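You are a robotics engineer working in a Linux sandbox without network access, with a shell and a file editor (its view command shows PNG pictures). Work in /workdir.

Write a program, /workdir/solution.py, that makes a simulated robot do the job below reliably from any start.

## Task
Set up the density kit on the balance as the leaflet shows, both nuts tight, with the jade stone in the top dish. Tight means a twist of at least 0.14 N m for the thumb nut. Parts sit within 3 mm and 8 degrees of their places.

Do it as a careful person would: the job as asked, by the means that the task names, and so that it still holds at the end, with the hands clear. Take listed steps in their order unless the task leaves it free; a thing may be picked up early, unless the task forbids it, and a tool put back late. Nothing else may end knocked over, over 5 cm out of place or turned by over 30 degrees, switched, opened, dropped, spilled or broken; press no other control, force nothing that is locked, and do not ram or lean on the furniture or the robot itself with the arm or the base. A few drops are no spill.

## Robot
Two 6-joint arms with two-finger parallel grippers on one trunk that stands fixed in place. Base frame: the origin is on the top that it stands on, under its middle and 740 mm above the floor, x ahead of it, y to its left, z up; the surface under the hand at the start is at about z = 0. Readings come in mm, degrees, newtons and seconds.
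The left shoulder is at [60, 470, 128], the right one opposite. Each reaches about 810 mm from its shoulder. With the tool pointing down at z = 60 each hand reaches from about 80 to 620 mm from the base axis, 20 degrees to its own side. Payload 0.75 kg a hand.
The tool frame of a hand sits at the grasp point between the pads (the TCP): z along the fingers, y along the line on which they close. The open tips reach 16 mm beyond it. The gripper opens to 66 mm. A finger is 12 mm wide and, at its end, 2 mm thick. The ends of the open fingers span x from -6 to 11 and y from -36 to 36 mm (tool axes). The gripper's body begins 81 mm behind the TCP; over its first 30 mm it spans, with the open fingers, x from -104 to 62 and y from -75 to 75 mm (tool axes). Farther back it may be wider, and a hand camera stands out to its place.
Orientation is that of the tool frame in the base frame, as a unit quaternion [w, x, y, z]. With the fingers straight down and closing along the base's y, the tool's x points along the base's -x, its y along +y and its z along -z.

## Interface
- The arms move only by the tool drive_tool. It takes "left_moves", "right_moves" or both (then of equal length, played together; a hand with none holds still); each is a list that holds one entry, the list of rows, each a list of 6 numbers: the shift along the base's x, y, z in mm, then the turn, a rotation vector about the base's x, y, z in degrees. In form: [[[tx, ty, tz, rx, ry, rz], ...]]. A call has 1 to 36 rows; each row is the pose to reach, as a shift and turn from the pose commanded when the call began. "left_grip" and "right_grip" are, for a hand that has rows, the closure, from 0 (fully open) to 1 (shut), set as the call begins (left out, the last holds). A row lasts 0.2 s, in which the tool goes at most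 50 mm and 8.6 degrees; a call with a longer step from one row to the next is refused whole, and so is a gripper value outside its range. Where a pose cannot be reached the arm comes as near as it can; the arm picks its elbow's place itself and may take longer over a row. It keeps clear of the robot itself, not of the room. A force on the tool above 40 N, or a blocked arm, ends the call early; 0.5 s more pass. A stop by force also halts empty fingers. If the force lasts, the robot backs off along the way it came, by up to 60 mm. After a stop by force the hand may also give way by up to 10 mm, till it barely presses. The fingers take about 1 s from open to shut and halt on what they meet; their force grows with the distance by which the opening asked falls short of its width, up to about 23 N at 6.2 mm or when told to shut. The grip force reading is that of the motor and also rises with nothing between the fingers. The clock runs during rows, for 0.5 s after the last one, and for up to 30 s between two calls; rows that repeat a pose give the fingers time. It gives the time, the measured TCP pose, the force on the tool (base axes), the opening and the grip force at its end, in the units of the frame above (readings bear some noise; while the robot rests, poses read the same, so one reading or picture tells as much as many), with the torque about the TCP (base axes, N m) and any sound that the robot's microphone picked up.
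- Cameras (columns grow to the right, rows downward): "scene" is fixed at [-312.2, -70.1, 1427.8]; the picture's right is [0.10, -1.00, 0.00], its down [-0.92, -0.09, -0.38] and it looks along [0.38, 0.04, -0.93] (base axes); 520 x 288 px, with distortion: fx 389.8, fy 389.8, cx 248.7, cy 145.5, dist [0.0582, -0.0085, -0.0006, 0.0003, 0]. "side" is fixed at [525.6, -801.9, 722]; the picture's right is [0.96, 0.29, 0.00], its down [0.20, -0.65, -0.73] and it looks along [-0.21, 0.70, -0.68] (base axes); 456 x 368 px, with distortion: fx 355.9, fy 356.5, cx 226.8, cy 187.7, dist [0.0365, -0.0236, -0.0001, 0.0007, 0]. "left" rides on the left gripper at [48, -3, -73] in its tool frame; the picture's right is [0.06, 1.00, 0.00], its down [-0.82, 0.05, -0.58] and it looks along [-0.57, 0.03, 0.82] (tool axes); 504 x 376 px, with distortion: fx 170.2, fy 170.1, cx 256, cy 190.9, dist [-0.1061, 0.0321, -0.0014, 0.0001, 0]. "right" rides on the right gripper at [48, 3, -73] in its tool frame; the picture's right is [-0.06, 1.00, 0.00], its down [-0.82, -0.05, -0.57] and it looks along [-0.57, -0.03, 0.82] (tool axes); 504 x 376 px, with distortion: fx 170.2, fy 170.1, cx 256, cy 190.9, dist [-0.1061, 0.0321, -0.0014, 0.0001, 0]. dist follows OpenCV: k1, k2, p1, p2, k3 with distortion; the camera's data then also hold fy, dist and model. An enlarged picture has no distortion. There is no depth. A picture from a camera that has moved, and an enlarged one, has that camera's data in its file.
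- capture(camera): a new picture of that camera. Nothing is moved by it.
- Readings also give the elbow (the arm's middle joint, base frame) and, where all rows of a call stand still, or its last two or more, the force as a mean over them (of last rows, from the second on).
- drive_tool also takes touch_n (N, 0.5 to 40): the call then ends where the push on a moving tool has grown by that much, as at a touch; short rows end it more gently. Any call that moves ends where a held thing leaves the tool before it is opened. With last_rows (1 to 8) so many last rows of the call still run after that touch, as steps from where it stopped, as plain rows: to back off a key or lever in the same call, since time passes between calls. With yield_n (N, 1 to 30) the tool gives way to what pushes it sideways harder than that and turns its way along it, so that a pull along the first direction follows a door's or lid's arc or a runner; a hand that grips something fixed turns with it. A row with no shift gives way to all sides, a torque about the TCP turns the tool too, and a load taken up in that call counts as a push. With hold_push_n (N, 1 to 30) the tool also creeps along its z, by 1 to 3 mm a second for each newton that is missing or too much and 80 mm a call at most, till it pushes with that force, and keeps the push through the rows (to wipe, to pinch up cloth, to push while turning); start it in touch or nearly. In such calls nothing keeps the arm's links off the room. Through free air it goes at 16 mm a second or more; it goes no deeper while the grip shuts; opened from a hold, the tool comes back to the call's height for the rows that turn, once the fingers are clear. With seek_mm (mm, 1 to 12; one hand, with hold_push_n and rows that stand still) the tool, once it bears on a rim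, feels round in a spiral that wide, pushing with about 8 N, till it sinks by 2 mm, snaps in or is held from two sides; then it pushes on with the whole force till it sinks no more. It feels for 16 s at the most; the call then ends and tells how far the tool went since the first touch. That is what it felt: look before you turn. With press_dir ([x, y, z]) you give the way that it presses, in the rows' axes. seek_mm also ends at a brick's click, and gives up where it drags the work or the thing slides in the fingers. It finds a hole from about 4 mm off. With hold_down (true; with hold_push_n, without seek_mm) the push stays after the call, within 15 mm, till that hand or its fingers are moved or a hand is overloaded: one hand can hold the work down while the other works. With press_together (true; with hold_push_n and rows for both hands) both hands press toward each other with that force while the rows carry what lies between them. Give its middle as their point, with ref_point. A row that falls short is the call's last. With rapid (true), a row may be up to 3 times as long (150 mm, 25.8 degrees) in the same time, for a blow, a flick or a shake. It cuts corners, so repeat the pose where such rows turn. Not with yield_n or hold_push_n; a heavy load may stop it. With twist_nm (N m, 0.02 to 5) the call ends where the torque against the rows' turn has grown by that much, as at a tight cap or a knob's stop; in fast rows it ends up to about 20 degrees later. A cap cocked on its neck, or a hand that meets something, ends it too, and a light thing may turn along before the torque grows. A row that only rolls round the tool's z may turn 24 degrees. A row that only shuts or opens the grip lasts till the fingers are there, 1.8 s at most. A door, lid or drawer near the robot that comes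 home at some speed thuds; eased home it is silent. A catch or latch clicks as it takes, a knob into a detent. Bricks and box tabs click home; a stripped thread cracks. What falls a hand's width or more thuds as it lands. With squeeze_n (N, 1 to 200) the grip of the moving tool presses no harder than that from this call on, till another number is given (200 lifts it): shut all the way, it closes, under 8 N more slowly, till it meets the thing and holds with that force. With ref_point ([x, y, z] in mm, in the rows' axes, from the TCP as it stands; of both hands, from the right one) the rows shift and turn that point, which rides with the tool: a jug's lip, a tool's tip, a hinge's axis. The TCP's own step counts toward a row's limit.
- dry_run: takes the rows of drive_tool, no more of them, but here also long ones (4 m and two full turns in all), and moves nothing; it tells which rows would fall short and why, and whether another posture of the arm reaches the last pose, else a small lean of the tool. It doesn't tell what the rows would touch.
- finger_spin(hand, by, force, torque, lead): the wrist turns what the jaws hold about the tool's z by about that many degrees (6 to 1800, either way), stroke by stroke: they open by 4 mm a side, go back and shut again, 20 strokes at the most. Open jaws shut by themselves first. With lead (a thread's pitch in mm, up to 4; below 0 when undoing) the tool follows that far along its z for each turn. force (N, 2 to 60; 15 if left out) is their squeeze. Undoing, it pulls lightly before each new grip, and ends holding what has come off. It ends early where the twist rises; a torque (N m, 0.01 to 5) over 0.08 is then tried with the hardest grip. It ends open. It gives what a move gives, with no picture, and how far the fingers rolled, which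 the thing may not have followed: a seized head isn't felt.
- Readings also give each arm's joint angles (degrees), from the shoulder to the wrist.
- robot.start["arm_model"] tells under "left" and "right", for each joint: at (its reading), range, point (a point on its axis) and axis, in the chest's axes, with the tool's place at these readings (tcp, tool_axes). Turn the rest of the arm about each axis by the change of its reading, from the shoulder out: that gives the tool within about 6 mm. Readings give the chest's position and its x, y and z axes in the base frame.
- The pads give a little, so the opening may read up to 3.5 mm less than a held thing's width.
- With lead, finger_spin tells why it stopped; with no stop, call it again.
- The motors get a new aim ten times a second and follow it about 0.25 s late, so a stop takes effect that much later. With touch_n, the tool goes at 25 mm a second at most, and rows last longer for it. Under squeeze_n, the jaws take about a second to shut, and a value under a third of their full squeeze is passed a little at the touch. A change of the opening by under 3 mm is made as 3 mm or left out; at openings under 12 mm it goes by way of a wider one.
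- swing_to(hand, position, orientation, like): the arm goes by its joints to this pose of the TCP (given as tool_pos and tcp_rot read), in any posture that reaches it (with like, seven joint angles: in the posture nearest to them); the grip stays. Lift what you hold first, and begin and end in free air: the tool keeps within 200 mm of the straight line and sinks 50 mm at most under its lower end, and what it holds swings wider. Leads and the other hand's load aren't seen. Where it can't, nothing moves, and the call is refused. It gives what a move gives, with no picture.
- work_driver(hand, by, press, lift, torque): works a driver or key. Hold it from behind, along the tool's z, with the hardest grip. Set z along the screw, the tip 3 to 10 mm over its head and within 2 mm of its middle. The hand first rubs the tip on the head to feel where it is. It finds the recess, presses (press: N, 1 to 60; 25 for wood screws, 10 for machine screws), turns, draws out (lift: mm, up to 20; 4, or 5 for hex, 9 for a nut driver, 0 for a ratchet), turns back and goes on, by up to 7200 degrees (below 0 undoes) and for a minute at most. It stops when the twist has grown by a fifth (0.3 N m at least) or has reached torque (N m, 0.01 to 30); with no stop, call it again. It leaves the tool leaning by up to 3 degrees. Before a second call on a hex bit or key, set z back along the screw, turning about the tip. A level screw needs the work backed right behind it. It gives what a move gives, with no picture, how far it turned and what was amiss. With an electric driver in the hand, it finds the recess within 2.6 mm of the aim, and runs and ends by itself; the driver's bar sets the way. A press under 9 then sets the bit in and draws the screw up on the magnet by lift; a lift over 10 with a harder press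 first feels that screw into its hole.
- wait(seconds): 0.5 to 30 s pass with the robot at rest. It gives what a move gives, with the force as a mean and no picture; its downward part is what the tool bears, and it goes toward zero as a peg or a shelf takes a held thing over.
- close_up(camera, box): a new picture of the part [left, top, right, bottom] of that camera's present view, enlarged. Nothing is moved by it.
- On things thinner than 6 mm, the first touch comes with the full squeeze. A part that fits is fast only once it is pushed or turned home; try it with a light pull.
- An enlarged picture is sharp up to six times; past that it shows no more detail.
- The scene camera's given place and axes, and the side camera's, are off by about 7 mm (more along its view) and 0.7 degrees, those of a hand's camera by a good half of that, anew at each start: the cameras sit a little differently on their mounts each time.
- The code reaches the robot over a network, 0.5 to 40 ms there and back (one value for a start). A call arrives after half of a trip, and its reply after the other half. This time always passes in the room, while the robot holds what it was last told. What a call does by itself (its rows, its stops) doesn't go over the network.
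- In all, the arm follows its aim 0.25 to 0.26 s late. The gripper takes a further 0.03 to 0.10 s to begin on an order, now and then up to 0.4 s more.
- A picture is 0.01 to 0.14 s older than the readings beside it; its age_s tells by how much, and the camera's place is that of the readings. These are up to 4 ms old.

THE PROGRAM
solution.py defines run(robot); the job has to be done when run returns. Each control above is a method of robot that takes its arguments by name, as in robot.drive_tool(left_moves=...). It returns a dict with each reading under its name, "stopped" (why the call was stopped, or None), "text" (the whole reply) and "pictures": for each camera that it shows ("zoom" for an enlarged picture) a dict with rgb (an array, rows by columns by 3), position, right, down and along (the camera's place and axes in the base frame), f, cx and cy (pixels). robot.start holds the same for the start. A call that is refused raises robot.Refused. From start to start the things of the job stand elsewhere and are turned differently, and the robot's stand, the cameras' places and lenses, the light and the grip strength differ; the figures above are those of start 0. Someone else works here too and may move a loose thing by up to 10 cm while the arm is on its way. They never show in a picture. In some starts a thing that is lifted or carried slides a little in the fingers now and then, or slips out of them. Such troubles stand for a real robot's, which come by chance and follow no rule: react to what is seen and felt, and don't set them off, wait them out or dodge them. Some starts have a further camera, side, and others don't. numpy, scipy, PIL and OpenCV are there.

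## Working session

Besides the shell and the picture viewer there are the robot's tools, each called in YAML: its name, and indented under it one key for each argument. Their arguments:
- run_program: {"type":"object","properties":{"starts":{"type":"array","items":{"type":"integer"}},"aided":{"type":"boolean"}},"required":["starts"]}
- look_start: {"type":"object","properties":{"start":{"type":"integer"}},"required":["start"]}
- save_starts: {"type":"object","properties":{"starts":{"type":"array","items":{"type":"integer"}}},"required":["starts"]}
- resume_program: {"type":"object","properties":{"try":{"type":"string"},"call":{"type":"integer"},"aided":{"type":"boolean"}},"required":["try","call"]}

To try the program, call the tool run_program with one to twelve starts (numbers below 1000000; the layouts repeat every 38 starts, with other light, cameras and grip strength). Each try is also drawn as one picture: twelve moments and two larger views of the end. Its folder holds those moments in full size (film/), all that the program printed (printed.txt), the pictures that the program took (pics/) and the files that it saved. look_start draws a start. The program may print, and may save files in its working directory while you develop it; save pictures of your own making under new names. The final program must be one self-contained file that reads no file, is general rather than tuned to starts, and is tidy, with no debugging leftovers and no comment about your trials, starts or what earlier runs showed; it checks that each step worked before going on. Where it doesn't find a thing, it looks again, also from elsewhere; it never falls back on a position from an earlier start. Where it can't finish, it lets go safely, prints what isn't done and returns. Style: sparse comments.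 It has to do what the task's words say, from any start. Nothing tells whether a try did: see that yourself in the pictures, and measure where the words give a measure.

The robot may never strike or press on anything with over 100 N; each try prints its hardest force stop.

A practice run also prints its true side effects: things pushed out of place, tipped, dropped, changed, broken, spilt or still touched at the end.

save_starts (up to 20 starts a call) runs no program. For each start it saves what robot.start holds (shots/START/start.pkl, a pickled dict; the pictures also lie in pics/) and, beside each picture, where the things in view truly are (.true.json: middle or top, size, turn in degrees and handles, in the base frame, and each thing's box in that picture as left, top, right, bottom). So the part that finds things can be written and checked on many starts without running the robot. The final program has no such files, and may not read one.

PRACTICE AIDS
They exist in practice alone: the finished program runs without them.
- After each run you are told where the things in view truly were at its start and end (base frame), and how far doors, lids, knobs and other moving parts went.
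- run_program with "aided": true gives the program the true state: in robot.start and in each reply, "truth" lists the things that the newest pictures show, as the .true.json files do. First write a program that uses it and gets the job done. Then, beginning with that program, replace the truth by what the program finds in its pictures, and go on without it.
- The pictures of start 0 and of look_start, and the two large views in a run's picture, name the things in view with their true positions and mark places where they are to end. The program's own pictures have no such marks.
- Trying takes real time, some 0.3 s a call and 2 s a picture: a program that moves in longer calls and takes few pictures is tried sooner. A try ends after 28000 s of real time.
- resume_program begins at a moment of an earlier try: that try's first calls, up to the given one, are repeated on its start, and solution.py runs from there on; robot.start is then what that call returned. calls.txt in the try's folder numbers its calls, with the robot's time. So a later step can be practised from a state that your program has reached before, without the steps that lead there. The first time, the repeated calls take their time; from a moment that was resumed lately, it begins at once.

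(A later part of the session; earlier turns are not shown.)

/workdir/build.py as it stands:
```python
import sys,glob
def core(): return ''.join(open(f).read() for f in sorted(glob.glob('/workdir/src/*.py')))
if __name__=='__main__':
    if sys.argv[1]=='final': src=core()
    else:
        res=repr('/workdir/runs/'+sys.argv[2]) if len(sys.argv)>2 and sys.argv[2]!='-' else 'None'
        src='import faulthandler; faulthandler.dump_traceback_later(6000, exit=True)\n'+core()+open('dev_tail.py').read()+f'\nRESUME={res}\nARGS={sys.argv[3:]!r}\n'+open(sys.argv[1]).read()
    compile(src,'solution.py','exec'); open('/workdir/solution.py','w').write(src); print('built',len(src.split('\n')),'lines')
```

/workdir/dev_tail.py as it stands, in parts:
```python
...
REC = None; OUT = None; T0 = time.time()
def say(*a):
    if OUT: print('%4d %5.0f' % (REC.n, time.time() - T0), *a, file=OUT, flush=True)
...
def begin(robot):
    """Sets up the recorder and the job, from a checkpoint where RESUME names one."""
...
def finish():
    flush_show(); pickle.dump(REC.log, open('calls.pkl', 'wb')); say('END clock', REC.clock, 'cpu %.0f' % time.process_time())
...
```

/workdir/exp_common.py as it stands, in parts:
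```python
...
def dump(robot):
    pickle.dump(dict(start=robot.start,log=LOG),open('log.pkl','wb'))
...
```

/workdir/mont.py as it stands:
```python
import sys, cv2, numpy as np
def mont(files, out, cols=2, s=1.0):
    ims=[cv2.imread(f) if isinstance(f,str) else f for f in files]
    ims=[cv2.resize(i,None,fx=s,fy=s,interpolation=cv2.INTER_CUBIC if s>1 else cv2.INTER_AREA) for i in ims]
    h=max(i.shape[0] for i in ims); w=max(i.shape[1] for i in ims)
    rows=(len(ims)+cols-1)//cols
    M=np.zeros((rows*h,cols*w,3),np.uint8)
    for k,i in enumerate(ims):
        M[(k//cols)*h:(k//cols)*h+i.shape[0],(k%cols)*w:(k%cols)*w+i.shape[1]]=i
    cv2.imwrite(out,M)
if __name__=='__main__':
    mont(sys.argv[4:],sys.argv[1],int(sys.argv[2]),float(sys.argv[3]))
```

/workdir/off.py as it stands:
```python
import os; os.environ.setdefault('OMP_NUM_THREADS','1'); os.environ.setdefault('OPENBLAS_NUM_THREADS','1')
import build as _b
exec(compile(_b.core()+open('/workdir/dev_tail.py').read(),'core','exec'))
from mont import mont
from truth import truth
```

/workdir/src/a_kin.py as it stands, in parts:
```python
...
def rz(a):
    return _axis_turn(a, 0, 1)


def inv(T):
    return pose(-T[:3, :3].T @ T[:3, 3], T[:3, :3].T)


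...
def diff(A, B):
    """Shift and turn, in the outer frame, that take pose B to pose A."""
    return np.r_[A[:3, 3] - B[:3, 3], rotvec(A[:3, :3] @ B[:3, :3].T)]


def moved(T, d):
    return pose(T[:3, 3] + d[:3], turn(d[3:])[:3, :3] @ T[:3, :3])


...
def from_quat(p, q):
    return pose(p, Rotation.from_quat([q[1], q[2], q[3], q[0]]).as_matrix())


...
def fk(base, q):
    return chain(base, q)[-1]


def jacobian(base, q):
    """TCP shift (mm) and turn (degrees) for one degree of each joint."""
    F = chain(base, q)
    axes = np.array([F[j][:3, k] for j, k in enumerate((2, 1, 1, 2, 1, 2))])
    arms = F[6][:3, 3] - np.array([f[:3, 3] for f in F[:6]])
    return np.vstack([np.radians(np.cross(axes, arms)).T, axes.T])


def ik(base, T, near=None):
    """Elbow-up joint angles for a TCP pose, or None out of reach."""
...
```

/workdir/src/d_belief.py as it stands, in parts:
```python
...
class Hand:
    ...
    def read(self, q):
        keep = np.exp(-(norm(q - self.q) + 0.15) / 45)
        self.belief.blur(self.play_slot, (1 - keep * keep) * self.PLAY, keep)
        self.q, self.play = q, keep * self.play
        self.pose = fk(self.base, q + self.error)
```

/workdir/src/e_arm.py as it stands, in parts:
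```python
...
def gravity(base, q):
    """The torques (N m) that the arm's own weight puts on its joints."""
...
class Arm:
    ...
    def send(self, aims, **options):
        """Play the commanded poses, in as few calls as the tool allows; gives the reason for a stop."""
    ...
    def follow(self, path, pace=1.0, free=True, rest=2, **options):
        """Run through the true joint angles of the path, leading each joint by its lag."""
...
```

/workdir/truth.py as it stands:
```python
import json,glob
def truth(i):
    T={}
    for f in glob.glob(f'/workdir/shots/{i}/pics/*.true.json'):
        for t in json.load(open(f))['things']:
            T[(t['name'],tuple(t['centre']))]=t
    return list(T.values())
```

```bash
cd /workdir && python3 - <<'E'
exec(open('off.py').read())
L=pickle.load(open('runs/009_start14/calls.pkl','rb'))
base=np.array([60,470,128.])
for n,name,k,r in L:
    if 204<=n<=212 and 'left_tool_pos' in r:
        q=ik(base,from_quat(r['left_tool_pos'],r['left_tcp_rot'])); j=np.array(r['left_joint angles'])[[0,1,3,4,5,6]]; j[[0,3,5]]*=-1
        print(n,r['left_tool_pos'],r['left_tcp_rot'],q-j,r['left_force'],r['left_torque'])
print(L[205][2]); print(L[205][3]['text'])
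E
```

```text
204 [257.4, -58.2, 87.1] [0.208, 0.034, 0.978, -0.012] [ 0.    0.03  0.12  0.1  -0.04 -0.03] [-1.3, 8.3, -1.9] [-0.16, 0.09, -0.07]
205 [256.7, -57.8, 85.7] [0.209, 0.036, 0.977, -0.01] [-0.02 -0.02 -0.07  0.11 -0.08 -0.02] [1.2, -7.6, 0.1] [0.17, 0.16, 0.09]
206 [257.8, -57.9, 87.2] [0.215, 0.035, 0.976, -0.01] [-0.04  0.03  0.13  0.13 -0.07 -0.12] [-0.8, 2.0, -2.5] [0.05, 0.12, 0.01]
207 [257.2, -58.4, 87.3] [0.215, 0.036, 0.976, -0.01] [-0.01  0.09 -0.11  0.12  0.1  -0.14] [1.6, -4.7, -0.9] [0.11, 0.0, 0.03]
208 [256.6, -57.0, 85.4] [0.216, 0.034, 0.976, -0.008] [-0.01  0.02  0.02  0.05  0.08 -0.14] [1.2, -6.7, 0.1] [0.18, 0.12, 0.09]
209 [256.0, -57.1, 86.0] [0.217, 0.037, 0.975, -0.007] [-0.02 -0.   -0.02  0.09  0.   -0.09] [-0.7, 5.4, -4.1] [-0.19, 0.13, -0.06]
210 [255.4, -58.1, 87.2] [0.219, 0.036, 0.975, -0.009] [-0.06 -0.04  0.08  0.09 -0.04 -0.08] [-0.1, 1.4, -2.3] [0.17, 0.18, 0.07]
211 [256.5, -58.9, 85.8] [0.224, 0.036, 0.974, -0.009] [ 0.04  0.    0.09  0.13 -0.11 -0.14] [-0.8, 6.1, -1.2] [-0.03, 0.12, 0.02]
212 [256.8, -59.9, 85.3] [0.226, 0.039, 0.973, -0.011] [ 0.   -0.1   0.06 -0.04 -0.08 -0.03] [-0.1, -0.7, 4.2] [0.17, 0.17, 0.06]
{'left_moves': [[[-1.2181, -1.933, 1.111, -0.3911, 0.0536, -0.036], [0.295, -1.697, 1.7865, -0.4518, -0.4038, 0.258], [0.295, -1.697, 1.7865, -0.4518, -0.4038, 0.258], [0.295, -1.697, 1.7865, -0.4518, -0.4038, 0.258]]]}
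clock: 293.8
left_tool_pos: [257.8, -57.9, 87.2]
left_tcp_rot: [0.215, 0.035, 0.976, -0.01]
left_force: [-0.8, 2.0, -2.5]
left_mean force: [-0.36, 2.81, -2.92]
left_torque: [0.05, 0.12, 0.01]
left_grip_width: 39.2
left_finger_force: 32.7
left_joint angles: [77.6, 39.8, 0.0, 60.0, -24.6, 73.9, 79.1]
left_elbow: [111.0, 238.1, 320.0]
right_tool_pos: [324.9, -442.8, 300.2]
right_tcp_rot: [0.072, 0.025, 0.997, -0.011]
right_force: [0.6, 0.2, 0.3]
right_mean force: [0.59, 0.12, 0.51]
right_torque: [0.0, -0.03, -0.02]
right_grip_width: 36.2
right_finger_force: 0.1
right_joint angles: [7.8, -21.3, 0.0, 98.1, -2.6, 95.3, 10.2]
right_elbow: [6.9, -477.1, 428.9]
left joints allow a turn about the tool's z of: [250.0, -90.0]
chest position: [-0.0, 0.0, 128.1]
chest axes: [[1.0, 0.0, 0.0], [0.0, 1.0, 0.0], [0.0, 0.0, 1.0]]
```

```bash
cd /workdir && cat > main_id.py <<'E'
def run(robot):
    job, st = begin(robot)
    rec = []
    try:
        for arm in job.arms:
            say(arm.side, robot.start[arm.side + '_tool_pos'], robot.start[arm.side + '_tcp_rot'])
        which = int(abs(robot.start['left_tool_pos'][0]) * 10) % 1000
        mode = MODES.get(which, 'A'); say('mode', mode, which)
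        arm = job.arms[1]
        q0 = np.array([60., 12, 62, 20, 75, -40])
        arm.follow([q0])
        qa = ik(arm.base, arm.aim)
        def mv(tag, qs):
            nonlocal qa
            arm.send([fk(arm.base, q) for q in qs]); qa = qs[-1].copy()
            j = np.array(arm.reply['right_joint angles'])[[0, 1, 3, 4, 5, 6]]
            rec.append((tag, np.array(qs), arm.hand.q.copy(), j, REC.clock))
        def ramp(q, n): return list(np.linspace(qa, q, n + 1)[1:])
        home = qa.copy()
        if mode == 'A':
            for i in range(6):
                mv('away', ramp(home + 4, 4)); mv('back', ramp(home, 4)); mv('hold', [qa])
            for i in range(6):
                mv('away', ramp(home - 4, 4)); mv('back', ramp(home, 4)); mv('hold', [qa])
            for i in range(12): mv('still', [qa])
            mv('centre', ramp(home + (0, -1.2, -.2, 0, 0, 0), 4)); mid = qa.copy()
            for n in (1, 6):
                for i in range(5):
                    mv('sw%d' % n, ramp(mid + (0, 1, 0, 0, 0, 0), n)); mv('sw%d' % n, ramp(mid - (0, 1, 0, 0, 0, 0), n))
            for i in range(5):
                mv('away', ramp(home + 4, 4))
                amp = np.array([.6, 2.5, 1.2, .8, .8, .6])
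                mv('dither', ramp(home, 3) + [home + amp * (-1) ** k * (1 - k / 12) for k in range(13)])
        else:
            for j in ((0, 1, 2) if mode == 'B' else (3, 4, 5)):
                e = np.eye(6)[j] * (0.35 if j == 1 else 0.15)
                for s, n in ((1, 10), (-1, 16), (1, 12)):
                    for i in range(n): mv('j%d' % j, [qa + s * e])
    except Exception:
        say(traceback.format_exc()); print(traceback.format_exc()[-300:])
    pickle.dump(rec, open('rec.pkl', 'wb'))
    finish()
E
python3 - <<'E'
import pickle
m={}
for i in range(20):
    s=pickle.load(open(f'/workdir/shots/{i}/start.pkl','rb')); print(i,s['left_tool_pos'],s['left_tcp_rot'],s['right_tool_pos'],s['right_tcp_rot'])
    if i in (1,9,14): m[int(abs(s['left_tool_pos'][0])*10)%1000]={1:'A',9:'B',14:'C'}[i]
open('/workdir/main_id.py','a').write('MODES=%r\n'%m); print(m)
E
python3 build.py main_id.py -
```

```text
0 [305.9, 179.4, 252.3] [-0.004, 0.0, 1.0, 0.004] [336.7, -107.8, 226.2] [-0.004, -0.001, 1.0, -0.004]
1 [284.1, 390.3, 271.8] [-0.004, 0.0, 1.0, 0.002] [396.1, -470.2, 204.6] [-0.004, -0.002, 1.0, -0.001]
2 [310.9, 171.1, 261.9] [-0.003, 0.0, 1.0, 0.004] [346.7, -72.6, 225.7] [-0.004, -0.001, 1.0, -0.005]
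3 [362.3, 283.6, 270.9] [-0.004, 0.001, 1.0, 0.004] [350.0, -53.6, 225.8] [-0.005, -0.001, 1.0, -0.006]
4 [369.2, 376.0, 264.8] [-0.004, 0.0, 1.0, 0.002] [290.2, -0.0, 225.7] [-0.004, -0.002, 1.0, -0.005]
5 [269.3, 230.6, 312.7] [-0.003, 0.001, 1.0, 0.003] [387.6, -629.0, 214.8] [-0.016, 0.001, 1.0, 0.008]
6 [287.1, 207.9, 290.2] [-0.003, 0.001, 1.0, 0.004] [343.3, -88.2, 248.5] [-0.004, -0.001, 1.0, -0.004]
7 [355.9, 220.4, 227.7] [-0.004, 0.001, 1.0, 0.004] [351.0, -49.8, 226.0] [-0.004, -0.001, 1.0, -0.006]
8 [317.1, 158.4, 251.0] [-0.004, 0.0, 1.0, 0.004] [342.1, -91.6, 226.0] [-0.004, -0.001, 1.0, -0.006]
9 [380.4, 373.9, 264.4] [-0.004, 0.0, 1.0, 0.002] [395.9, -470.2, 204.5] [-0.005, -0.002, 1.0, -0.001]
10 [361.4, 277.1, 228.7] [-0.003, 0.0, 1.0, 0.003] [348.0, -66.6, 226.1] [-0.004, -0.001, 1.0, -0.006]
11 [298.3, 406.3, 259.6] [-0.003, 0.0, 1.0, 0.001] [396.0, -470.2, 204.6] [-0.005, -0.002, 1.0, -0.001]
12 [372.6, 267.3, 227.6] [-0.003, 0.0, 1.0, 0.003] [346.6, -75.0, 252.4] [-0.004, -0.002, 1.0, -0.005]
13 [353.7, 223.7, 227.2] [-0.004, 0.001, 1.0, 0.004] [348.5, -62.3, 246.4] [-0.005, -0.002, 1.0, -0.006]
14 [292.7, 383.9, 260.0] [-0.003, 0.0, 1.0, 0.002] [395.6, -470.3, 204.6] [-0.005, 0.001, 1.0, -0.001]
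15 [293.0, 298.8, 339.4] [-0.004, -0.001, 1.0, 0.003] [289.3, -20.9, 226.8] [-0.003, -0.001, 1.0, -0.006]
16 [332.4, 121.8, 228.1] [-0.003, 0.002, 1.0, 0.004] [358.0, -217.1, 228.8] [-0.003, 0.0, 1.0, -0.003]
17 [406.9, 432.4, 249.4] [-0.004, 0.001, 1.0, 0.002] [395.5, -469.5, 204.5] [-0.005, 0.001, 1.0, 0.001]
18 [334.2, 253.2, 283.8] [-0.003, 0.0, 1.0, 0.003] [350.2, -53.7, 224.8] [-0.004, -0.001, 1.0, -0.006]
19 [353.2, 225.0, 227.0] [-0.003, 0.0, 1.0, 0.004] [345.8, -78.9, 226.2] [-0.003, -0.001, 1.0, -0.004]
{841: 'A', 804: 'B', 927: 'C'}
built 1800 lines
```

run_program:
  starts: [1,9,14]

```text
start 1: the program ran to its end; ended at 108 s after 80 calls; force stops 0; side effects: none; picture: runs/010_start1/film.png
truly, at the start (base frame, mm): density balance middle [237.0, -29.0, 32.0], turned 89.0 degrees; dust collar middle [394.0, -88.0, 5.0], turned 26.0 degrees; weighing frame middle [439.0, 178.0, 76.0], turned -98.0 degrees; counterweight middle [133.0, -179.0, 6.0], turned 95.0 degrees; counterweight middle [206.0, -345.0, 6.0], turned -108.0 degrees; beaker bridge middle [324.0, 266.0, 28.0], turned 19.0 degrees; small beaker middle [125.0, 241.0, 35.0], turned 116.0 degrees; thermometer post middle [298.0, -256.0, 5.0], turned 5.0 degrees; thermometer middle [425.0, -240.0, 102.0], turned -93.0 degrees; cross bar middle [248.0, 425.0, 5.0], turned -178.0 degrees; basket hanger middle [422.0, -296.0, 86.0], turned -93.0 degrees; weighing dish middle [444.0, -377.0, 9.0], turned 98.0 degrees; jade stone middle [175.0, 158.0, 7.0], turned 119.0 degrees; thumb nut middle [199.0, -479.0, 7.0], turned -54.0 degrees; thumb nut middle [264.0, -330.0, 7.0], turned -43.0 degrees; parts holder middle [431.0, -245.0, 64.0], turned -93.0 degrees
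truly, at the end (base frame, mm): density balance middle [237.0, -29.0, 32.0], turned 89.0 degrees; dust collar middle [394.0, -88.0, 5.0], turned 26.0 degrees; weighing frame middle [439.0, 178.0, 76.0], turned -98.0 degrees; counterweight middle [133.0, -179.0, 6.0], turned 95.0 degrees; counterweight middle [206.0, -345.0, 6.0], turned -108.0 degrees; beaker bridge middle [324.0, 266.0, 28.0], turned 19.0 degrees; small beaker middle [125.0, 241.0, 35.0], turned 116.0 degrees; thermometer post middle [298.0, -256.0, 5.0], turned 5.0 degrees; cross bar middle [248.0, 425.0, 5.0], turned -178.0 degrees; basket hanger middle [422.0, -296.0, 86.0], turned -93.0 degrees; weighing dish middle [444.0, -377.0, 9.0], turned 98.0 degrees; jade stone middle [175.0, 158.0, 7.0], turned 119.0 degrees; thumb nut middle [199.0, -479.0, 7.0], turned -54.0 degrees; thumb nut middle [264.0, -330.0, 7.0], turned -43.0 degrees; parts holder middle [431.0, -245.0, 64.0], turned -93.0 degrees; leaflet middle [619.0, -50.0, 133.0], turned -90.0 degrees

start 9: the program ran to its end; ended at 87 s after 115 calls; force stops 0; side effects: none; picture: runs/010_start9/film.png
truly, at the start (base frame, mm): density balance middle [359.0, 54.0, 32.0], turned -88.0 degrees; dust collar middle [239.0, -104.0, 5.0], turned 82.0 degrees; weighing frame middle [425.0, 323.0, 76.0], turned -74.0 degrees; counterweight middle [257.0, -249.0, 6.0], turned -28.0 degrees; counterweight middle [297.0, -99.0, 6.0], turned 174.0 degrees; beaker bridge middle [298.0, 227.0, 28.0], turned -76.0 degrees; small beaker middle [107.0, 98.0, 35.0], turned 86.0 degrees; thermometer post middle [193.0, -38.0, 17.0], turned 112.0 degrees; thermometer middle [457.0, -173.0, 102.0], turned -98.0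 degrees; cross bar middle [199.0, 369.0, 5.0], turned 57.0 degrees; basket hanger middle [449.0, -229.0, 86.0], turned -98.0 degrees; weighing dish middle [165.0, -305.0, 9.0], turned 73.0 degrees; jade stone middle [299.0, 331.0, 7.0], turned 45.0 degrees; thumb nut middle [173.0, 71.0, 7.0], turned 52.0 degrees; thumb nut middle [330.0, -282.0, 7.0], turned 65.0 degrees; parts holder middle [463.0, -179.0, 64.0], turned -98.0 degrees
truly, at the end (base frame, mm): density balance middle [359.0, 54.0, 32.0], turned -88.0 degrees; dust collar middle [239.0, -104.0, 5.0], turned 82.0 degrees; weighing frame middle [425.0, 323.0, 76.0], turned -74.0 degrees; counterweight middle [257.0, -249.0, 6.0], turned -28.0 degrees; counterweight middle [297.0, -99.0, 6.0], turned 174.0 degrees; beaker bridge middle [298.0, 227.0, 28.0], turned -76.0 degrees; small beaker middle [107.0, 98.0, 35.0], turned 86.0 degrees; thermometer post middle [193.0, -38.0, 17.0], turned 112.0 degrees; thermometer middle [457.0, -173.0, 102.0], turned -98.0 degrees; cross bar middle [199.0, 369.0, 5.0], turned 57.0 degrees; basket hanger middle [449.0, -229.0, 86.0], turned -98.0 degrees; weighing dish middle [165.0, -305.0, 9.0], turned 73.0 degrees; jade stone middle [299.0, 331.0, 7.0], turned 45.0 degrees; thumb nut middle [173.0, 71.0, 7.0], turned 52.0 degrees; thumb nut middle [330.0, -282.0, 7.0], turned 65.0 degrees; parts holder middle [463.0, -179.0, 64.0], turned -98.0 degrees

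start 14: the program ran to its end; ended at 88 s after 115 calls; force stops 0; side effects: none; picture: runs/010_start14/film.png
truly, at the start (base frame, mm): density balance middle [281.0, -54.0, 32.0], turned -93.0 degrees; dust collar middle [245.0, -292.0, 5.0], turned -75.0 degrees; weighing frame middle [348.0, 192.0, 76.0], turned -106.0 degrees; counterweight middle [195.0, 106.0, 6.0], turned -128.0 degrees; counterweight middle [423.0, -43.0, 6.0], turned -57.0 degrees; beaker bridge middle [441.0, 116.0, 28.0], turned -179.0 degrees; small beaker middle [100.0, 217.0, 35.0], turned -168.0 degrees; thermometer post middle [446.0, -148.0, 5.0], turned 178.0 degrees; thermometer middle [413.0, -283.0, 102.0], turned -91.0 degrees; cross bar middle [360.0, 434.0, 5.0], turned -62.0 degrees; basket hanger middle [412.0, -340.0, 86.0], turned -91.0 degrees; weighing dish middle [247.0, -207.0, 9.0], turned -157.0 degrees; jade stone middle [171.0, 251.0, 7.0], turned -8.0 degrees; thumb nut middle [363.0, -411.0, 7.0], turned -145.0 degrees; thumb nut middle [336.0, -242.0, 7.0], turned -16.0 degrees; parts holder middle [419.0, -288.0, 64.0], turned -91.0 degrees
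truly, at the end (base frame, mm): density balance middle [281.0, -54.0, 32.0], turned -93.0 degrees; dust collar middle [245.0, -292.0, 5.0], turned -75.0 degrees; weighing frame middle [348.0, 192.0, 76.0], turned -106.0 degrees; counterweight middle [195.0, 106.0, 6.0], turned -128.0 degrees; counterweight middle [423.0, -43.0, 6.0], turned -57.0 degrees; beaker bridge middle [441.0, 116.0, 28.0], turned -179.0 degrees; small beaker middle [100.0, 217.0, 35.0], turned -168.0 degrees; thermometer post middle [446.0, -148.0, 5.0], turned 178.0 degrees; cross bar middle [360.0, 434.0, 5.0], turned -62.0 degrees; basket hanger middle [412.0, -340.0, 86.0], turned -91.0 degrees; weighing dish middle [247.0, -207.0, 9.0], turned -157.0 degrees; jade stone middle [171.0, 251.0, 7.0], turned -8.0 degrees; thumb nut middle [363.0, -411.0, 7.0], turned -145.0 degrees; thumb nut middle [336.0, -242.0, 7.0], turned -16.0 degrees; leaflet middle [620.0, -63.0, 133.0], turned -91.0 degrees
```

```bash
cd /workdir; cat > an_id.py <<'E'
exec(open('off.py').read())
R=pickle.load(open('runs/010_start1/rec.pkl','rb'))
for tag,qs,q,j,t in R:
    if tag!='away': print('%-7s %5.1f'%(tag,t),'lag',qs[-1]-q, 'jr',(j-R[1][3]).round(1))
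E
python3 an_id.py
```

```text
back      7.2 lag [ 0.16 -2.48  0.26 -0.66 -0.75  0.  ] jr [0. 0. 0. 0. 0. 0.]
hold      8.0 lag [ 0.25 -2.52  0.42 -0.7  -0.9   0.04] jr [ 0.   0.  -0.1 -0.1  0.   0. ]
back     10.6 lag [ 0.02 -2.15 -0.21 -0.5  -0.6  -0.08] jr [ 0.2 -0.3  0.5 -0.3 -0.2  0.2]
hold     11.3 lag [ 0.02 -2.14 -0.1  -0.35 -0.61 -0.11] jr [ 0.2 -0.3  0.4 -0.3 -0.2  0.2]
back     14.0 lag [ 0.   -2.23 -0.32 -0.73 -0.34 -0.09] jr [ 0.2 -0.2  0.6  0.  -0.5  0.2]
hold     14.7 lag [ 0.06 -2.2  -0.28 -0.73 -0.32 -0.04] jr [ 0.2 -0.3  0.6  0.  -0.6  0.2]
back     17.4 lag [ 0.07 -2.1  -0.39 -0.59 -0.34 -0.12] jr [ 0.1 -0.4  0.7  0.  -0.5  0.1]
hold     18.1 lag [ 0.16 -2.17 -0.2  -0.63 -0.38  0.03] jr [ 0.  -0.4  0.7 -0.1 -0.6  0.1]
back     20.8 lag [ 0.15 -2.16 -0.14 -0.6  -0.28 -0.06] jr [ 0.  -0.3  0.4 -0.1 -0.6  0.1]
hold     21.5 lag [ 0.16 -2.12 -0.07 -0.56 -0.18 -0.04] jr [ 0.  -0.4  0.4 -0.2 -0.7  0.1]
back     24.2 lag [ 0.03 -2.15  0.02 -0.42 -0.67 -0.3 ] jr [ 0.1 -0.3  0.3 -0.2 -0.2  0.3]
hold     24.9 lag [ 0.18 -2.18  0.26 -0.58 -0.69 -0.1 ] jr [ 0.1 -0.3  0.1 -0.2 -0.2  0.2]
back     27.5 lag [ 0.36 -0.01  0.48 -0.2   0.36  0.44] jr [-0.2 -2.5  0.  -0.6 -1.3 -0.4]
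hold     28.3 lag [ 0.28  0.01  0.36 -0.04  0.36  0.28] jr [-0.1 -2.5  0.  -0.6 -1.3 -0.3]
back     30.9 lag [ 0.4  -0.13  0.91 -0.15 -0.16  0.13] jr [-0.2 -2.3 -0.7 -0.6 -0.7 -0.1]
hold     31.7 lag [ 0.44 -0.24  0.91 -0.22 -0.28  0.16] jr [-0.2 -2.3 -0.5 -0.6 -0.7 -0.1]
back     34.3 lag [ 0.43 -0.22  0.78 -0.45  0.08  0.33] jr [-0.2 -2.2 -0.6 -0.3 -0.8 -0.3]
hold     35.0 lag [ 0.35 -0.32  0.86 -0.41 -0.1   0.13] jr [-0.2 -2.1 -0.6 -0.3 -0.7 -0.2]
back     37.7 lag [ 0.51  0.17  0.24 -0.46  0.44  0.43] jr [-0.3 -2.6  0.  -0.3 -1.2 -0.4]
hold     38.4 lag [ 0.54  0.02  0.28 -0.64  0.3   0.53] jr [-0.3 -2.6  0.1 -0.2 -1.2 -0.4]
back     41.1 lag [ 0.4   0.05  0.45 -0.26  0.27  0.18] jr [-0.2 -2.5 -0.1 -0.5 -1.1 -0.2]
hold     41.8 lag [ 0.37  0.12  0.26 -0.26  0.39  0.2 ] jr [-0.2 -2.5 -0.1 -0.5 -1.1 -0.1]
back     44.5 lag [ 0.41 -0.06  0.65 -0.52  0.03  0.57] jr [-0.2 -2.3 -0.5 -0.3 -0.8 -0.4]
hold     45.2 lag [ 0.31 -0.14  0.73 -0.33 -0.07  0.35] jr [-0.2 -2.3 -0.4 -0.2 -0.7 -0.4]
still    45.9 lag [ 0.36 -0.18  0.73 -0.49 -0.14  0.39] jr [-0.2 -2.3 -0.4 -0.2 -0.7 -0.4]
still    46.7 lag [ 0.37 -0.13  0.58 -0.51 -0.05  0.44] jr [-0.2 -2.3 -0.4 -0.2 -0.7 -0.4]
still    47.4 lag [ 0.38 -0.23  0.71 -0.54 -0.22  0.49] jr [-0.2 -2.3 -0.4 -0.2 -0.7 -0.4]
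still    48.1 lag [ 0.37 -0.2   0.63 -0.53 -0.17  0.5 ] jr [-0.2 -2.3 -0.4 -0.2 -0.7 -0.4]
still    48.9 lag [ 0.35 -0.2   0.61 -0.53 -0.15  0.49] jr [-0.2 -2.2 -0.3 -0.2 -0.7 -0.4]
still    49.6 lag [ 0.37 -0.27  0.71 -0.55 -0.28  0.47] jr [-0.2 -2.2 -0.3 -0.2 -0.7 -0.4]
still    50.3 lag [ 0.35 -0.25  0.63 -0.55 -0.23  0.48] jr [-0.2 -2.2 -0.3 -0.2 -0.7 -0.4]
still    51.0 lag [ 0.37 -0.22  0.53 -0.57 -0.17  0.52] jr [-0.2 -2.2 -0.3 -0.2 -0.6 -0.4]
still    51.8 lag [ 0.36 -0.19  0.45 -0.56 -0.12  0.53] jr [-0.2 -2.2 -0.3 -0.2 -0.6 -0.4]
still    52.5 lag [ 0.35 -0.2   0.42 -0.56 -0.08  0.54] jr [-0.1 -2.2 -0.3 -0.2 -0.6 -0.4]
still    53.2 lag [ 0.3  -0.29  0.56 -0.44 -0.23  0.45] jr [-0.1 -2.2 -0.2 -0.2 -0.6 -0.4]
still    54.0 lag [ 0.29 -0.26  0.48 -0.44 -0.18  0.46] jr [-0.1 -2.2 -0.2 -0.2 -0.6 -0.4]
centre   55.3 lag [ 0.29 -1.53  0.39 -0.55 -0.41  0.31] jr [-0.1 -2.2 -0.2 -0.2 -0.5 -0.3]
sw1      56.0 lag [ 0.28 -0.48  0.24 -0.53 -0.21  0.36] jr [-0.1 -2.2 -0.2 -0.2 -0.6 -0.3]
sw1      56.7 lag [ 0.28 -2.11  0.13 -0.48 -0.14  0.41] jr [-0.1 -2.5 -0.2 -0.2 -0.6 -0.3]
sw1      57.5 lag [ 0.34 -0.   -0.14 -0.86  0.09  0.47] jr [-0.1 -2.5  0.   0.  -0.7 -0.3]
sw1      58.2 lag [ 0.33 -2.04  0.   -0.61 -0.15  0.31] jr [-0.1 -2.5 -0.1 -0.1 -0.6 -0.3]
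sw1      59.0 lag [ 0.34 -0.18  0.04 -0.64  0.06  0.47] jr [-0.2 -2.5  0.2 -0.1 -1.  -0.4]
sw1      59.8 lag [ 0.3  -2.26  0.06 -0.52 -0.14  0.38] jr [-0.1 -2.4  0.1 -0.1 -0.7 -0.4]
sw1      60.5 lag [ 0.36 -0.17 -0.09 -0.68  0.05  0.5 ] jr [-0.2 -2.4  0.1 -0.1 -0.8 -0.4]
sw1      61.2 lag [ 0.33 -2.14  0.1  -0.65 -0.18  0.46] jr [-0.1 -2.6  0.1 -0.1 -0.7 -0.4]
sw1      62.0 lag [ 0.34 -0.17  0.19 -0.67 -0.34  0.44] jr [-0.2 -2.6  0.1  0.  -0.7 -0.4]
sw1      62.7 lag [ 0.31 -2.06 -0.06 -0.62  0.01  0.5 ] jr [-0.1 -2.6  0.1 -0.1 -0.8 -0.4]
sw6      64.5 lag [ 0.38 -0.1  -0.03 -0.55  0.01  0.49] jr [-0.2 -2.6  0.1 -0.2 -0.8 -0.5]
sw6      66.2 lag [ 0.33 -2.21  0.09 -0.52 -0.24  0.38] jr [-0.1 -2.4 -0.1 -0.2 -0.6 -0.3]
sw6      68.0 lag [ 0.38 -0.25  0.15 -0.72 -0.36  0.5 ] jr [-0.2 -2.4  0.  -0.1 -0.6 -0.3]
sw6      69.7 lag [ 0.32 -2.09  0.22 -0.6  -0.19  0.34] jr [-0.1 -2.4 -0.3 -0.1 -0.4 -0.3]
sw6      71.4 lag [ 0.33 -0.42  0.43 -0.53 -0.47  0.31] jr [-0.2 -2.2 -0.5 -0.1 -0.3 -0.3]
sw6      73.2 lag [ 0.35 -2.43  0.69 -0.65 -0.57  0.36] jr [-0.1 -2.3 -0.5 -0.1 -0.4 -0.3]
sw6      74.9 lag [ 0.36 -0.29  0.3  -0.6  -0.31  0.2 ] jr [-0.2 -2.3 -0.3 -0.1 -0.5 -0.2]
sw6      76.6 lag [ 0.3  -2.17  0.36 -0.55 -0.24  0.22] jr [-0.1 -2.5 -0.2 -0.2 -0.6 -0.2]
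sw6      78.3 lag [ 0.37 -0.27  0.11 -0.64 -0.26  0.25] jr [-0.1 -2.4  0.  -0.2 -0.6 -0.2]
sw6      80.1 lag [ 0.33 -2.16  0.07 -0.57 -0.06  0.16] jr [-0.1 -2.4 -0.1 -0.2 -0.6 -0.2]
dither   85.7 lag [ 0.32 -0.97 -0.09 -0.49  0.21  0.09] jr [-0.1 -1.4  0.2 -0.3 -0.9  0. ]
dither   91.4 lag [ 0.37 -1.05  0.3  -0.45 -0.3   0.24] jr [-0.2 -1.5  0.1 -0.3 -0.6 -0.2]
dither   97.0 lag [ 0.24 -0.6   0.06 -0.53  0.06  0.15] jr [ 0.  -1.8  0.1 -0.2 -0.8  0. ]
dither  102.7 lag [ 0.23 -1.14 -0.02 -0.22  0.15 -0.  ] jr [-0.1 -1.3  0.3 -0.5 -1.   0. ]
dither  108.4 lag [ 0.32 -0.82  0.09 -0.42 -0.3   0.18] jr [-0.1 -1.7  0.3 -0.3 -0.6 -0.1]
```

```bash
cd /workdir && python3 - <<'E'
exec(open('off.py').read())
np.set_printoptions(precision=2,suppress=True,linewidth=400)
for run in ('010_start9','010_start14'):
    R=pickle.load(open(f'runs/{run}/rec.pkl','rb'))
    for jj in sorted({r[0] for r in R}):
        j=int(jj[1]); S=[r for r in R if r[0]==jj]
        print(jj,'lag',' '.join('%.2f'%(r[1][-1][j]-r[2][j]) for r in S))
        Q=np.array([r[2] for r in S]); print('   others sd of step',np.diff(Q,axis=0).std(0),'drift',Q[-1]-Q[0])
E
```

```text
j0 lag 0.32 0.41 0.34 0.38 0.29 0.43 0.47 0.54 0.53 0.53 0.30 0.27 0.27 0.25 0.32 0.21 0.29 0.12 0.06 -0.06 0.12 -0.02 0.01 -0.10 -0.02 0.01 0.17 0.33 0.49 0.48 0.51 0.43 0.33 0.32 0.31 0.23 0.26 0.29
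   others sd of step [0.15 0.08 0.15 0.12 0.12 0.12] drift [ 0.78  0.77 -1.24 -0.27  0.41  0.26]
j1 lag -0.04 0.31 0.25 0.29 0.19 -0.01 0.33 -0.20 -0.09 0.09 -0.39 -0.77 -1.18 -1.47 -1.82 -2.10 -2.20 -2.51 -2.40 -2.35 -2.51 -2.44 -2.38 -2.64 -2.73 -2.33 -1.90 -1.47 -1.17 -0.81 -0.39 -0.16 0.20 0.09 0.16 0.18 0.04 -0.12
   others sd of step [0.04 0.33 0.15 0.15 0.19 0.12] drift [-0.07  1.82  0.21  0.08 -0.02 -0.25]
j2 lag 0.09 0.01 0.16 0.21 0.20 -0.26 -0.19 -0.07 -0.30 -0.10 -0.35 -0.31 0.10 -0.01 -0.18 -0.22 -0.02 0.15 -0.18 -0.15 -0.51 -0.44 -0.74 -0.75 -0.77 -0.80 -0.50 -0.32 -0.25 -0.12 -0.03 -0.45 -0.44 -0.17 -0.08 -0.10 -0.11 -0.04
   others sd of step [0.03 0.06 0.23 0.11 0.18 0.12] drift [ 0.07  0.26  0.89 -0.04 -0.35  0.23]
j3 lag -0.16 -0.13 -0.42 -0.28 -0.08 -0.34 -0.21 -0.06 -0.34 -0.19 -0.48 -0.62 -0.78 -0.62 -0.51 -0.51 -0.68 -0.84 -0.76 -0.75 -0.94 -1.01 -0.85 -0.89 -1.07 -0.41 -0.26 -0.78 -0.54 -0.32 -0.27 -0.11 -0.69 -0.53 -0.41 -0.41 -0.55 -0.36
   others sd of step [0.03 0.06 0.14 0.27 0.17 0.15] drift [ 0.09  0.47 -0.43  0.95 -0.05 -0.02]
j4 lag 0.00 0.18 0.35 -0.02 0.15 -0.06 -0.07 0.08 0.27 -0.01 -0.16 -0.33 -0.39 -0.55 -0.23 -0.37 -0.59 -0.50 -0.58 -0.06 -0.21 -0.25 -0.40 -0.49 -0.41 -0.58 -0.46 -0.12 0.06 0.11 0.19 -0.17 -0.02 -0.02 0.27 0.35 0.48 0.39
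   others sd of step [0.04 0.06 0.1  0.13 0.22 0.14] drift [-0.05  0.04  0.47  0.18  0.36 -0.14]
j5 lag 0.39 0.53 0.67 0.29 0.41 0.59 0.09 0.19 0.29 0.27 0.24 0.01 -0.12 -0.06 -0.22 0.22 0.14 -0.01 -0.16 -0.19 -0.35 -0.35 -0.01 -0.19 -0.05 -0.13 -0.01 0.14 0.26 0.41 0.50 0.05 0.21 0.35 0.51 0.26 0.41 0.44
   others sd of step [0.02 0.04 0.08 0.09 0.14 0.23] drift [ 0.05  0.09 -0.35  0.05  0.04  0.7 ]
```

```bash
cd /workdir && python3 - <<'E'
exec(open('off.py').read())
np.set_printoptions(precision=1,suppress=True,linewidth=400)
base=np.array([60,-470,128.])
def loc(T,T0):
    d=diff(T,T0); a=np.arctan2(T0[1,3]+470,T0[0,3]-60); R=rz(np.degrees(a))[:3,:3]; return np.r_[d[:3]@R,d[3:]@R]
for run in ('010_start9','010_start14'):
    R=pickle.load(open(f'runs/{run}/rec.pkl','rb'))
    for jj in sorted({r[0] for r in R}):
        S=[r for r in R if r[0]==jj]
        D=np.array([loc(fk(base,b[2]),fk(base,a[2])) for a,b in zip(S,S[1:])])
        A=loc(fk(base,S[1][1][-1]),fk(base,S[0][1][-1]))
        print(jj,'aim step',A.round(2).tolist())
        for k,n in enumerate('rtz'): print('  ',n,' '.join('%4.1f'%x for x in D[:,k]))
        print('   rot sd',D[:,3:].std(0).round(2).tolist())
R=pickle.load(open('runs/010_start1/rec.pkl','rb'))
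for tag in ('back','dither'):
  print(tag); 
  for r in R:
    if r[0]==tag: print('  ',loc(fk(base,r[2]),fk(base,r[1][-1])).round(2).tolist())
E
```

```text
j0 aim step [-0.0, 1.35, 0.0, 0.0, -0.0, 0.15]
   r  0.6  1.1  0.0  0.2  0.1  0.1  0.1  0.3  0.2  0.0  0.2  0.1 -0.4  0.0  0.0  0.1  0.6 -0.1 -0.5 -1.1  0.3  0.0  0.0 -0.1 -0.0  0.1  0.2  0.2  0.2 -0.3  0.3 -0.1  0.3 -0.2  0.0  0.2  0.3
   t  0.5  1.5  1.3  1.6  1.2  0.9  0.6  1.4  1.7  0.4 -1.2 -1.0 -1.5 -1.4 -0.3 -1.4 -0.9 -0.8 -0.5 -2.8 -0.5 -1.4 -0.3 -2.3 -2.3 -0.1  0.1  0.1  1.2  1.9  1.8  2.3  1.3  1.4  1.7  0.9  0.9
   z -0.6  2.2 -0.2  0.1  0.2  0.1 -0.0  0.0 -0.1 -0.1 -0.3 -0.1  0.0 -0.3 -0.2  0.1 -0.1 -0.3 -0.3  0.3  0.1 -0.4  0.0  0.2  0.2  0.1  0.2  0.2  0.0  0.4 -0.2  0.1 -0.2 -0.1 -0.1 -0.1 -0.3
   rot sd [0.11, 0.11, 0.17]
j1 aim step [1.25, -0.16, -3.13, 0.05, 0.35, -0.0]
   r  0.1  1.5  1.8  1.6  1.5  0.3  2.0  0.6  1.2 -0.4  0.1  0.7 -0.2 -0.1 -0.0 -0.9 -0.3 -1.1 -0.5 -1.1 -1.5 -1.5 -0.4 -1.3 -2.3  0.9 -0.3 -0.1  0.0 -0.2  0.1 -0.3  1.0  1.1  1.2  1.4  1.7
   t  0.0 -0.6 -0.4 -0.2 -0.3  0.4 -0.3  0.2 -0.4  0.3 -0.2  0.3  0.0 -0.1  0.1  0.5 -0.2  0.2  0.0  0.7 -0.2  0.2 -0.1 -0.2  0.4 -0.5  0.5 -0.0 -0.3 -0.4  1.2 -0.2 -0.7 -0.0 -0.4 -0.3 -0.4
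   z -0.4 -3.8 -2.9 -4.9 -5.1 -0.3 -7.5 -0.9 -2.5 -0.7  0.1  0.3 -0.1  0.1  0.2  1.7  1.7  4.9  3.4  0.4  4.6  4.4  0.1  3.1  7.8 -0.3 -0.8 -0.0 -1.7 -0.8  0.5 -0.4 -4.5 -2.4 -3.1 -3.9 -4.0
   rot sd [0.11, 0.39, 0.12]
j2 aim step [-0.22, 0.03, -1.01, 0.02, 0.15, 0.0]
   r -0.1  0.1  0.1 -0.1 -0.5 -0.4  0.0  0.3  0.1 -0.5 -0.3 -0.1  1.0  0.2  0.1 -0.4  1.5  0.2 -0.0 -0.0  0.1 -0.0  0.1  0.2  0.1  0.1  0.6  0.6 -0.2 -0.1 -0.5  0.0  0.0  0.1 -1.2 -0.2 -0.1
   t -0.0  0.0  0.1  0.1 -0.1  0.2  0.0 -0.2 -0.7 -0.1  0.2  0.4 -0.4 -0.0  0.0  0.3 -0.3  0.1 -0.0  0.0  0.6 -0.2  0.0  0.1  0.0  0.0 -0.1 -0.1  0.3 -0.2 -0.2 -0.1  0.2 -0.1  0.3  0.0  0.1
   z -0.2 -0.1 -1.5 -1.2 -3.3 -0.4 -0.1 -3.5 -0.6 -0.4  1.1  1.7  0.6  0.4  0.3  1.6  2.5 -0.1 -0.1  0.0  0.5  0.4  0.2  1.6  0.3  0.2  0.2 -0.3 -0.1 -0.6 -3.2 -0.8 -0.1 -0.4 -1.0 -0.9 -0.5
   rot sd [0.08, 0.19, 0.11]
j3 aim step [0.01, 0.47, 0.17, 0.14, -0.02, 0.04]
   r  0.2  1.1 -0.0  0.1 -0.4 -0.0  0.1  1.1 -0.0  0.1  0.1  0.0 -1.1 -0.3  0.1  0.4  0.0  1.0  0.0 -0.1 -0.0 -0.4  0.0  0.1 -0.4  0.0  0.1  0.0 -0.8 -0.1  0.4  0.2  0.1  0.0  0.1  0.6  0.1
   t  0.6  1.3  0.0  0.0  1.7  0.0 -0.1  0.9  0.0  0.4  0.1 -0.1 -0.7 -1.0 -0.1 -0.1 -0.1 -0.9 -0.1 -0.1 -0.7 -1.2  0.0 -0.7 -2.8 -0.0  2.5 -0.5  0.3  0.4 -0.1  2.1  0.0 -0.0  0.0  1.2  0.9
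   z  0.7  1.1 -0.1 -0.1 -0.1  0.2  0.1  1.1 -0.1 -1.0 -0.1 -0.1 -1.0  0.0 -0.0  0.2 -0.1 -0.6 -0.2 -0.2 -0.2 -0.7  0.0 -0.1 -1.3  0.1  0.6 -0.3 -0.0  0.2  0.5  0.9  0.1  0.1  0.1  0.5 -0.3
   rot sd [0.22, 0.15, 0.17]
j4 aim step [-0.43, 0.11, -0.27, 0.0, 0.14, 0.05]
   r -0.0 -0.2 -0.8 -0.0 -1.7 -0.0  0.0  0.0 -1.6  0.0  0.0  0.7  0.0  1.3  0.0  0.0  0.1  0.4  1.8  0.1  0.8  0.1 -0.1  0.9 -0.0  0.1  0.4 -0.0  0.0 -0.0 -2.3  0.1 -0.1  0.2 -0.4 -0.3 -0.9
   t  0.1  1.3 -0.7  0.0  0.5  0.0  0.0 -0.0  0.5  0.0 -0.0 -0.7 -0.1 -0.5 -0.1 -0.1  0.2 -0.1 -1.3  0.1 -0.2  0.1 -0.0  0.2 -0.0 -0.1 -0.1  0.1 -0.0  0.3  0.5  0.0 -0.0  0.1  0.0 -0.0  0.3
   z -0.1  0.5 -0.9 -0.1 -1.0  0.1  0.0 -0.2 -1.0  0.0  0.1  0.4  0.0  0.7 -0.1  0.1  0.2  0.3  0.9  0.0  0.4  0.0  0.8  0.6  0.1  0.1  0.2 -0.1 -0.6 -0.1 -1.0 -0.0 -0.2 -0.6 -2.5 -0.2 -0.8
   rot sd [0.09, 0.23, 0.14]
j5 aim step [0.0, 0.0, 0.0, 0.08, 0.04, -0.12]
   r  0.0 -0.0  0.6 -0.3 -0.0 -0.6 -0.5  0.1  1.4  0.1 -0.1 -0.0 -0.9 -0.0  0.6  0.0  0.0  0.0 -0.5  0.0  0.1  0.6  0.0 -1.2 -0.1  0.1  0.0  0.4  0.0  0.7 -0.0 -0.0 -0.0  0.0 -0.0 -0.0  0.1
   t -0.0 -0.0 -0.2  0.1  0.0  0.1  0.1 -0.1 -0.3 -0.1 -0.0  0.0  0.4 -0.0 -0.2 -0.0  0.0  0.0 -0.2 -0.0  0.0 -0.3 -0.0  0.5 -0.1  0.0 -0.1  0.5  0.0 -0.3  0.0 -0.0  0.1 -0.0 -1.0  0.1  1.3
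   z  0.1  0.1  0.3 -0.1  0.1 -0.2  0.8  0.5  0.2 -0.2 -0.1 -0.2 -0.5  0.1  0.3 -0.1  0.0  0.0 -0.2  0.1  0.2  0.3 -0.1 -0.8  0.2  0.2  0.1  0.6  0.0  0.3 -0.1 -0.1  0.0 -0.1 -0.5 -0.1  0.4
   rot sd [0.14, 0.14, 0.19]
back
   [6.79, -0.01, -21.09, 0.94, 2.83, 0.28]
   [5.46, 0.85, -21.19, 0.84, 2.86, 0.25]
   [6.37, 1.54, -21.99, 1.08, 2.78, 0.24]
   [5.8, 0.55, -21.39, 0.96, 2.74, 0.1]
   [6.55, -0.22, -20.19, 0.92, 2.49, 0.06]
   [5.58, 0.57, -19.89, 0.86, 2.78, 0.07]
   [1.64, -3.0, 4.11, -0.13, -0.95, -0.09]
   [1.08, -3.22, 4.91, -0.03, -0.68, -0.2]
   [1.97, -2.75, 4.01, 0.16, -0.78, -0.06]
   [0.94, -3.39, 4.51, 0.13, -1.0, -0.18]
   [1.1, -3.0, 4.31, 0.07, -0.83, -0.27]
   [1.11, -2.24, 4.51, 0.09, -0.83, 0.17]
dither
   [4.0, -1.91, -8.39, 0.55, 0.77, -0.18]
   [3.3, -2.31, -7.39, 0.4, 0.9, 0.04]
   [2.47, -0.81, -4.29, 0.5, 0.38, 0.01]
   [4.49, -2.04, -9.89, 0.36, 0.99, -0.22]
   [2.22, -1.78, -6.79, 0.4, 0.9, 0.04]
```

```bash
cd /workdir && cat > an_lag.py <<'E'
exec(open('off.py').read())
def moves(run,side):
    L=pickle.load(open(f'runs/{run}/calls.pkl','rb')); S=pickle.load(open(f'runs/{run}/start.pkl','rb'))
    base=np.array([60,470 if side=='left' else -470,128.]); rd=lambda r:from_quat(r[side+'_tool_pos'],r[side+'_tcp_rot'])
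    aim=rd(S); q=ik(base,aim); out=[(q,np.zeros(6),np.zeros(6),np.ones(6,bool),base,0)]
    for n,name,k,r in L:
        if side+'_tool_pos' not in r: continue
        q2=ik(base,rd(r))
        if side+'_moves' in k:
            rows=np.array(k[side+'_moves'][0]); Q=[ik(base,aim)]+[ik(base,moved(aim,x)) for x in rows]; aim=moved(aim,rows[-1])
            if r.get('stopped'): break
            if q2 is not None and all(x is not None for x in Q) and len(rows)>=6:
                Q=np.array(Q); d=Q[-1]-Q[max(1,len(Q)-6)]; ok=(np.abs(d)>.35)&(np.abs(q2-q)>.8)
                if rd(r)[2,3]>0: out.append((q2,Q[-1]-q2,np.sign(d),ok,base,n))
        q=q2
    return out
sets=[(r,s) for r in sys.argv[1:] for s in('left','right')]
M=[moves(*k) for k in sets]
for use_off in (0,1):
    A=[];b=[];who=[]
    for i,m in enumerate(M):
        for q,lag,way,ok,base,n in m:
            g=gravity(base,q); Ji=np.linalg.inv(jacobian(base,q)); R=fk(base,q)[:3,:3]; O=-np.c_[Ji[:,:3],Ji[:,3:]@R]
            for j in np.flatnonzero(ok):
                row=np.zeros(24+6*len(M)); row[4*j:4*j+4]=1,g[j],way[j],way[j]*abs(g[j]); row[24+6*i:30+6*i]=O[j]*use_off
                A.append(row); b.append(lag[j]); who.append((j,i))
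    A,b,who=np.array(A),np.array(b),np.array(who)
    pr=np.r_[np.tile([1/.1,1/.5,1/1.,1/.5],6),np.tile([1/4.]*3+[1/.6]*3,len(M))]**2
    w=np.ones(len(b))
    for it in range(6):
        x=np.linalg.solve(A.T@(A*w[:,None])/.15**2+np.diag(pr),A.T@(b*w)/.15**2); r=b-A@x; w=1/(1+(r/.35)**2)
    print('off',use_off,'rms',[round(float(np.sqrt((w*r*r)[who[:,0]==j].sum()/w[who[:,0]==j].sum())),2) for j in range(6)],'n',np.bincount(who[:,0]))
print(x[:24].reshape(6,4).round(3).tolist()); print(x[24:].reshape(-1,6))
for i in range(len(M)): print(sets[i],[round(float(np.mean((r*A[np.arange(len(b)),4*who[:,0]+2])[(who[:,0]==j)&(who[:,1]==i)])),2) for j in range(6)])
E
python3 an_lag.py 009_start14 009_start9
```

```text
off 0 rms [0.2, 0.3, 0.35, 0.35, 0.3, 0.3] n [44 81 85 47 91 77]
off 1 rms [0.12, 0.14, 0.18, 0.15, 0.17, 0.18] n [44 81 85 47 91 77]
[[0.05, 0.0, 0.171, 0.0], [-0.019, -0.186, 0.642, 0.072], [-0.048, -0.06, 0.123, 0.08], [-0.032, -0.411, 0.125, -0.145], [-0.071, -0.574, 0.227, -0.121], [0.007, 0.037, 0.097, 0.055]]
[[-0.23 -0.17  2.64  0.34 -0.78  0.03]
 [ 0.16  0.19  4.75 -0.02 -0.99 -0.08]
 [-0.17  1.28  5.37  0.33 -0.93 -0.23]
 [-0.55  0.57  5.13  0.11 -0.84  0.02]]
('009_start14', 'left') [0.03, 0.03, -0.09, 0.02, 0.01, 0.01]
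('009_start14', 'right') [-0.03, -0.03, 0.02, 0.04, -0.02, -0.04]
('009_start9', 'left') [0.07, 0.01, 0.04, 0.03, -0.0, -0.01]
('009_start9', 'right') [0.03, -0.03, -0.02, -0.11, 0.03, 0.12]
```

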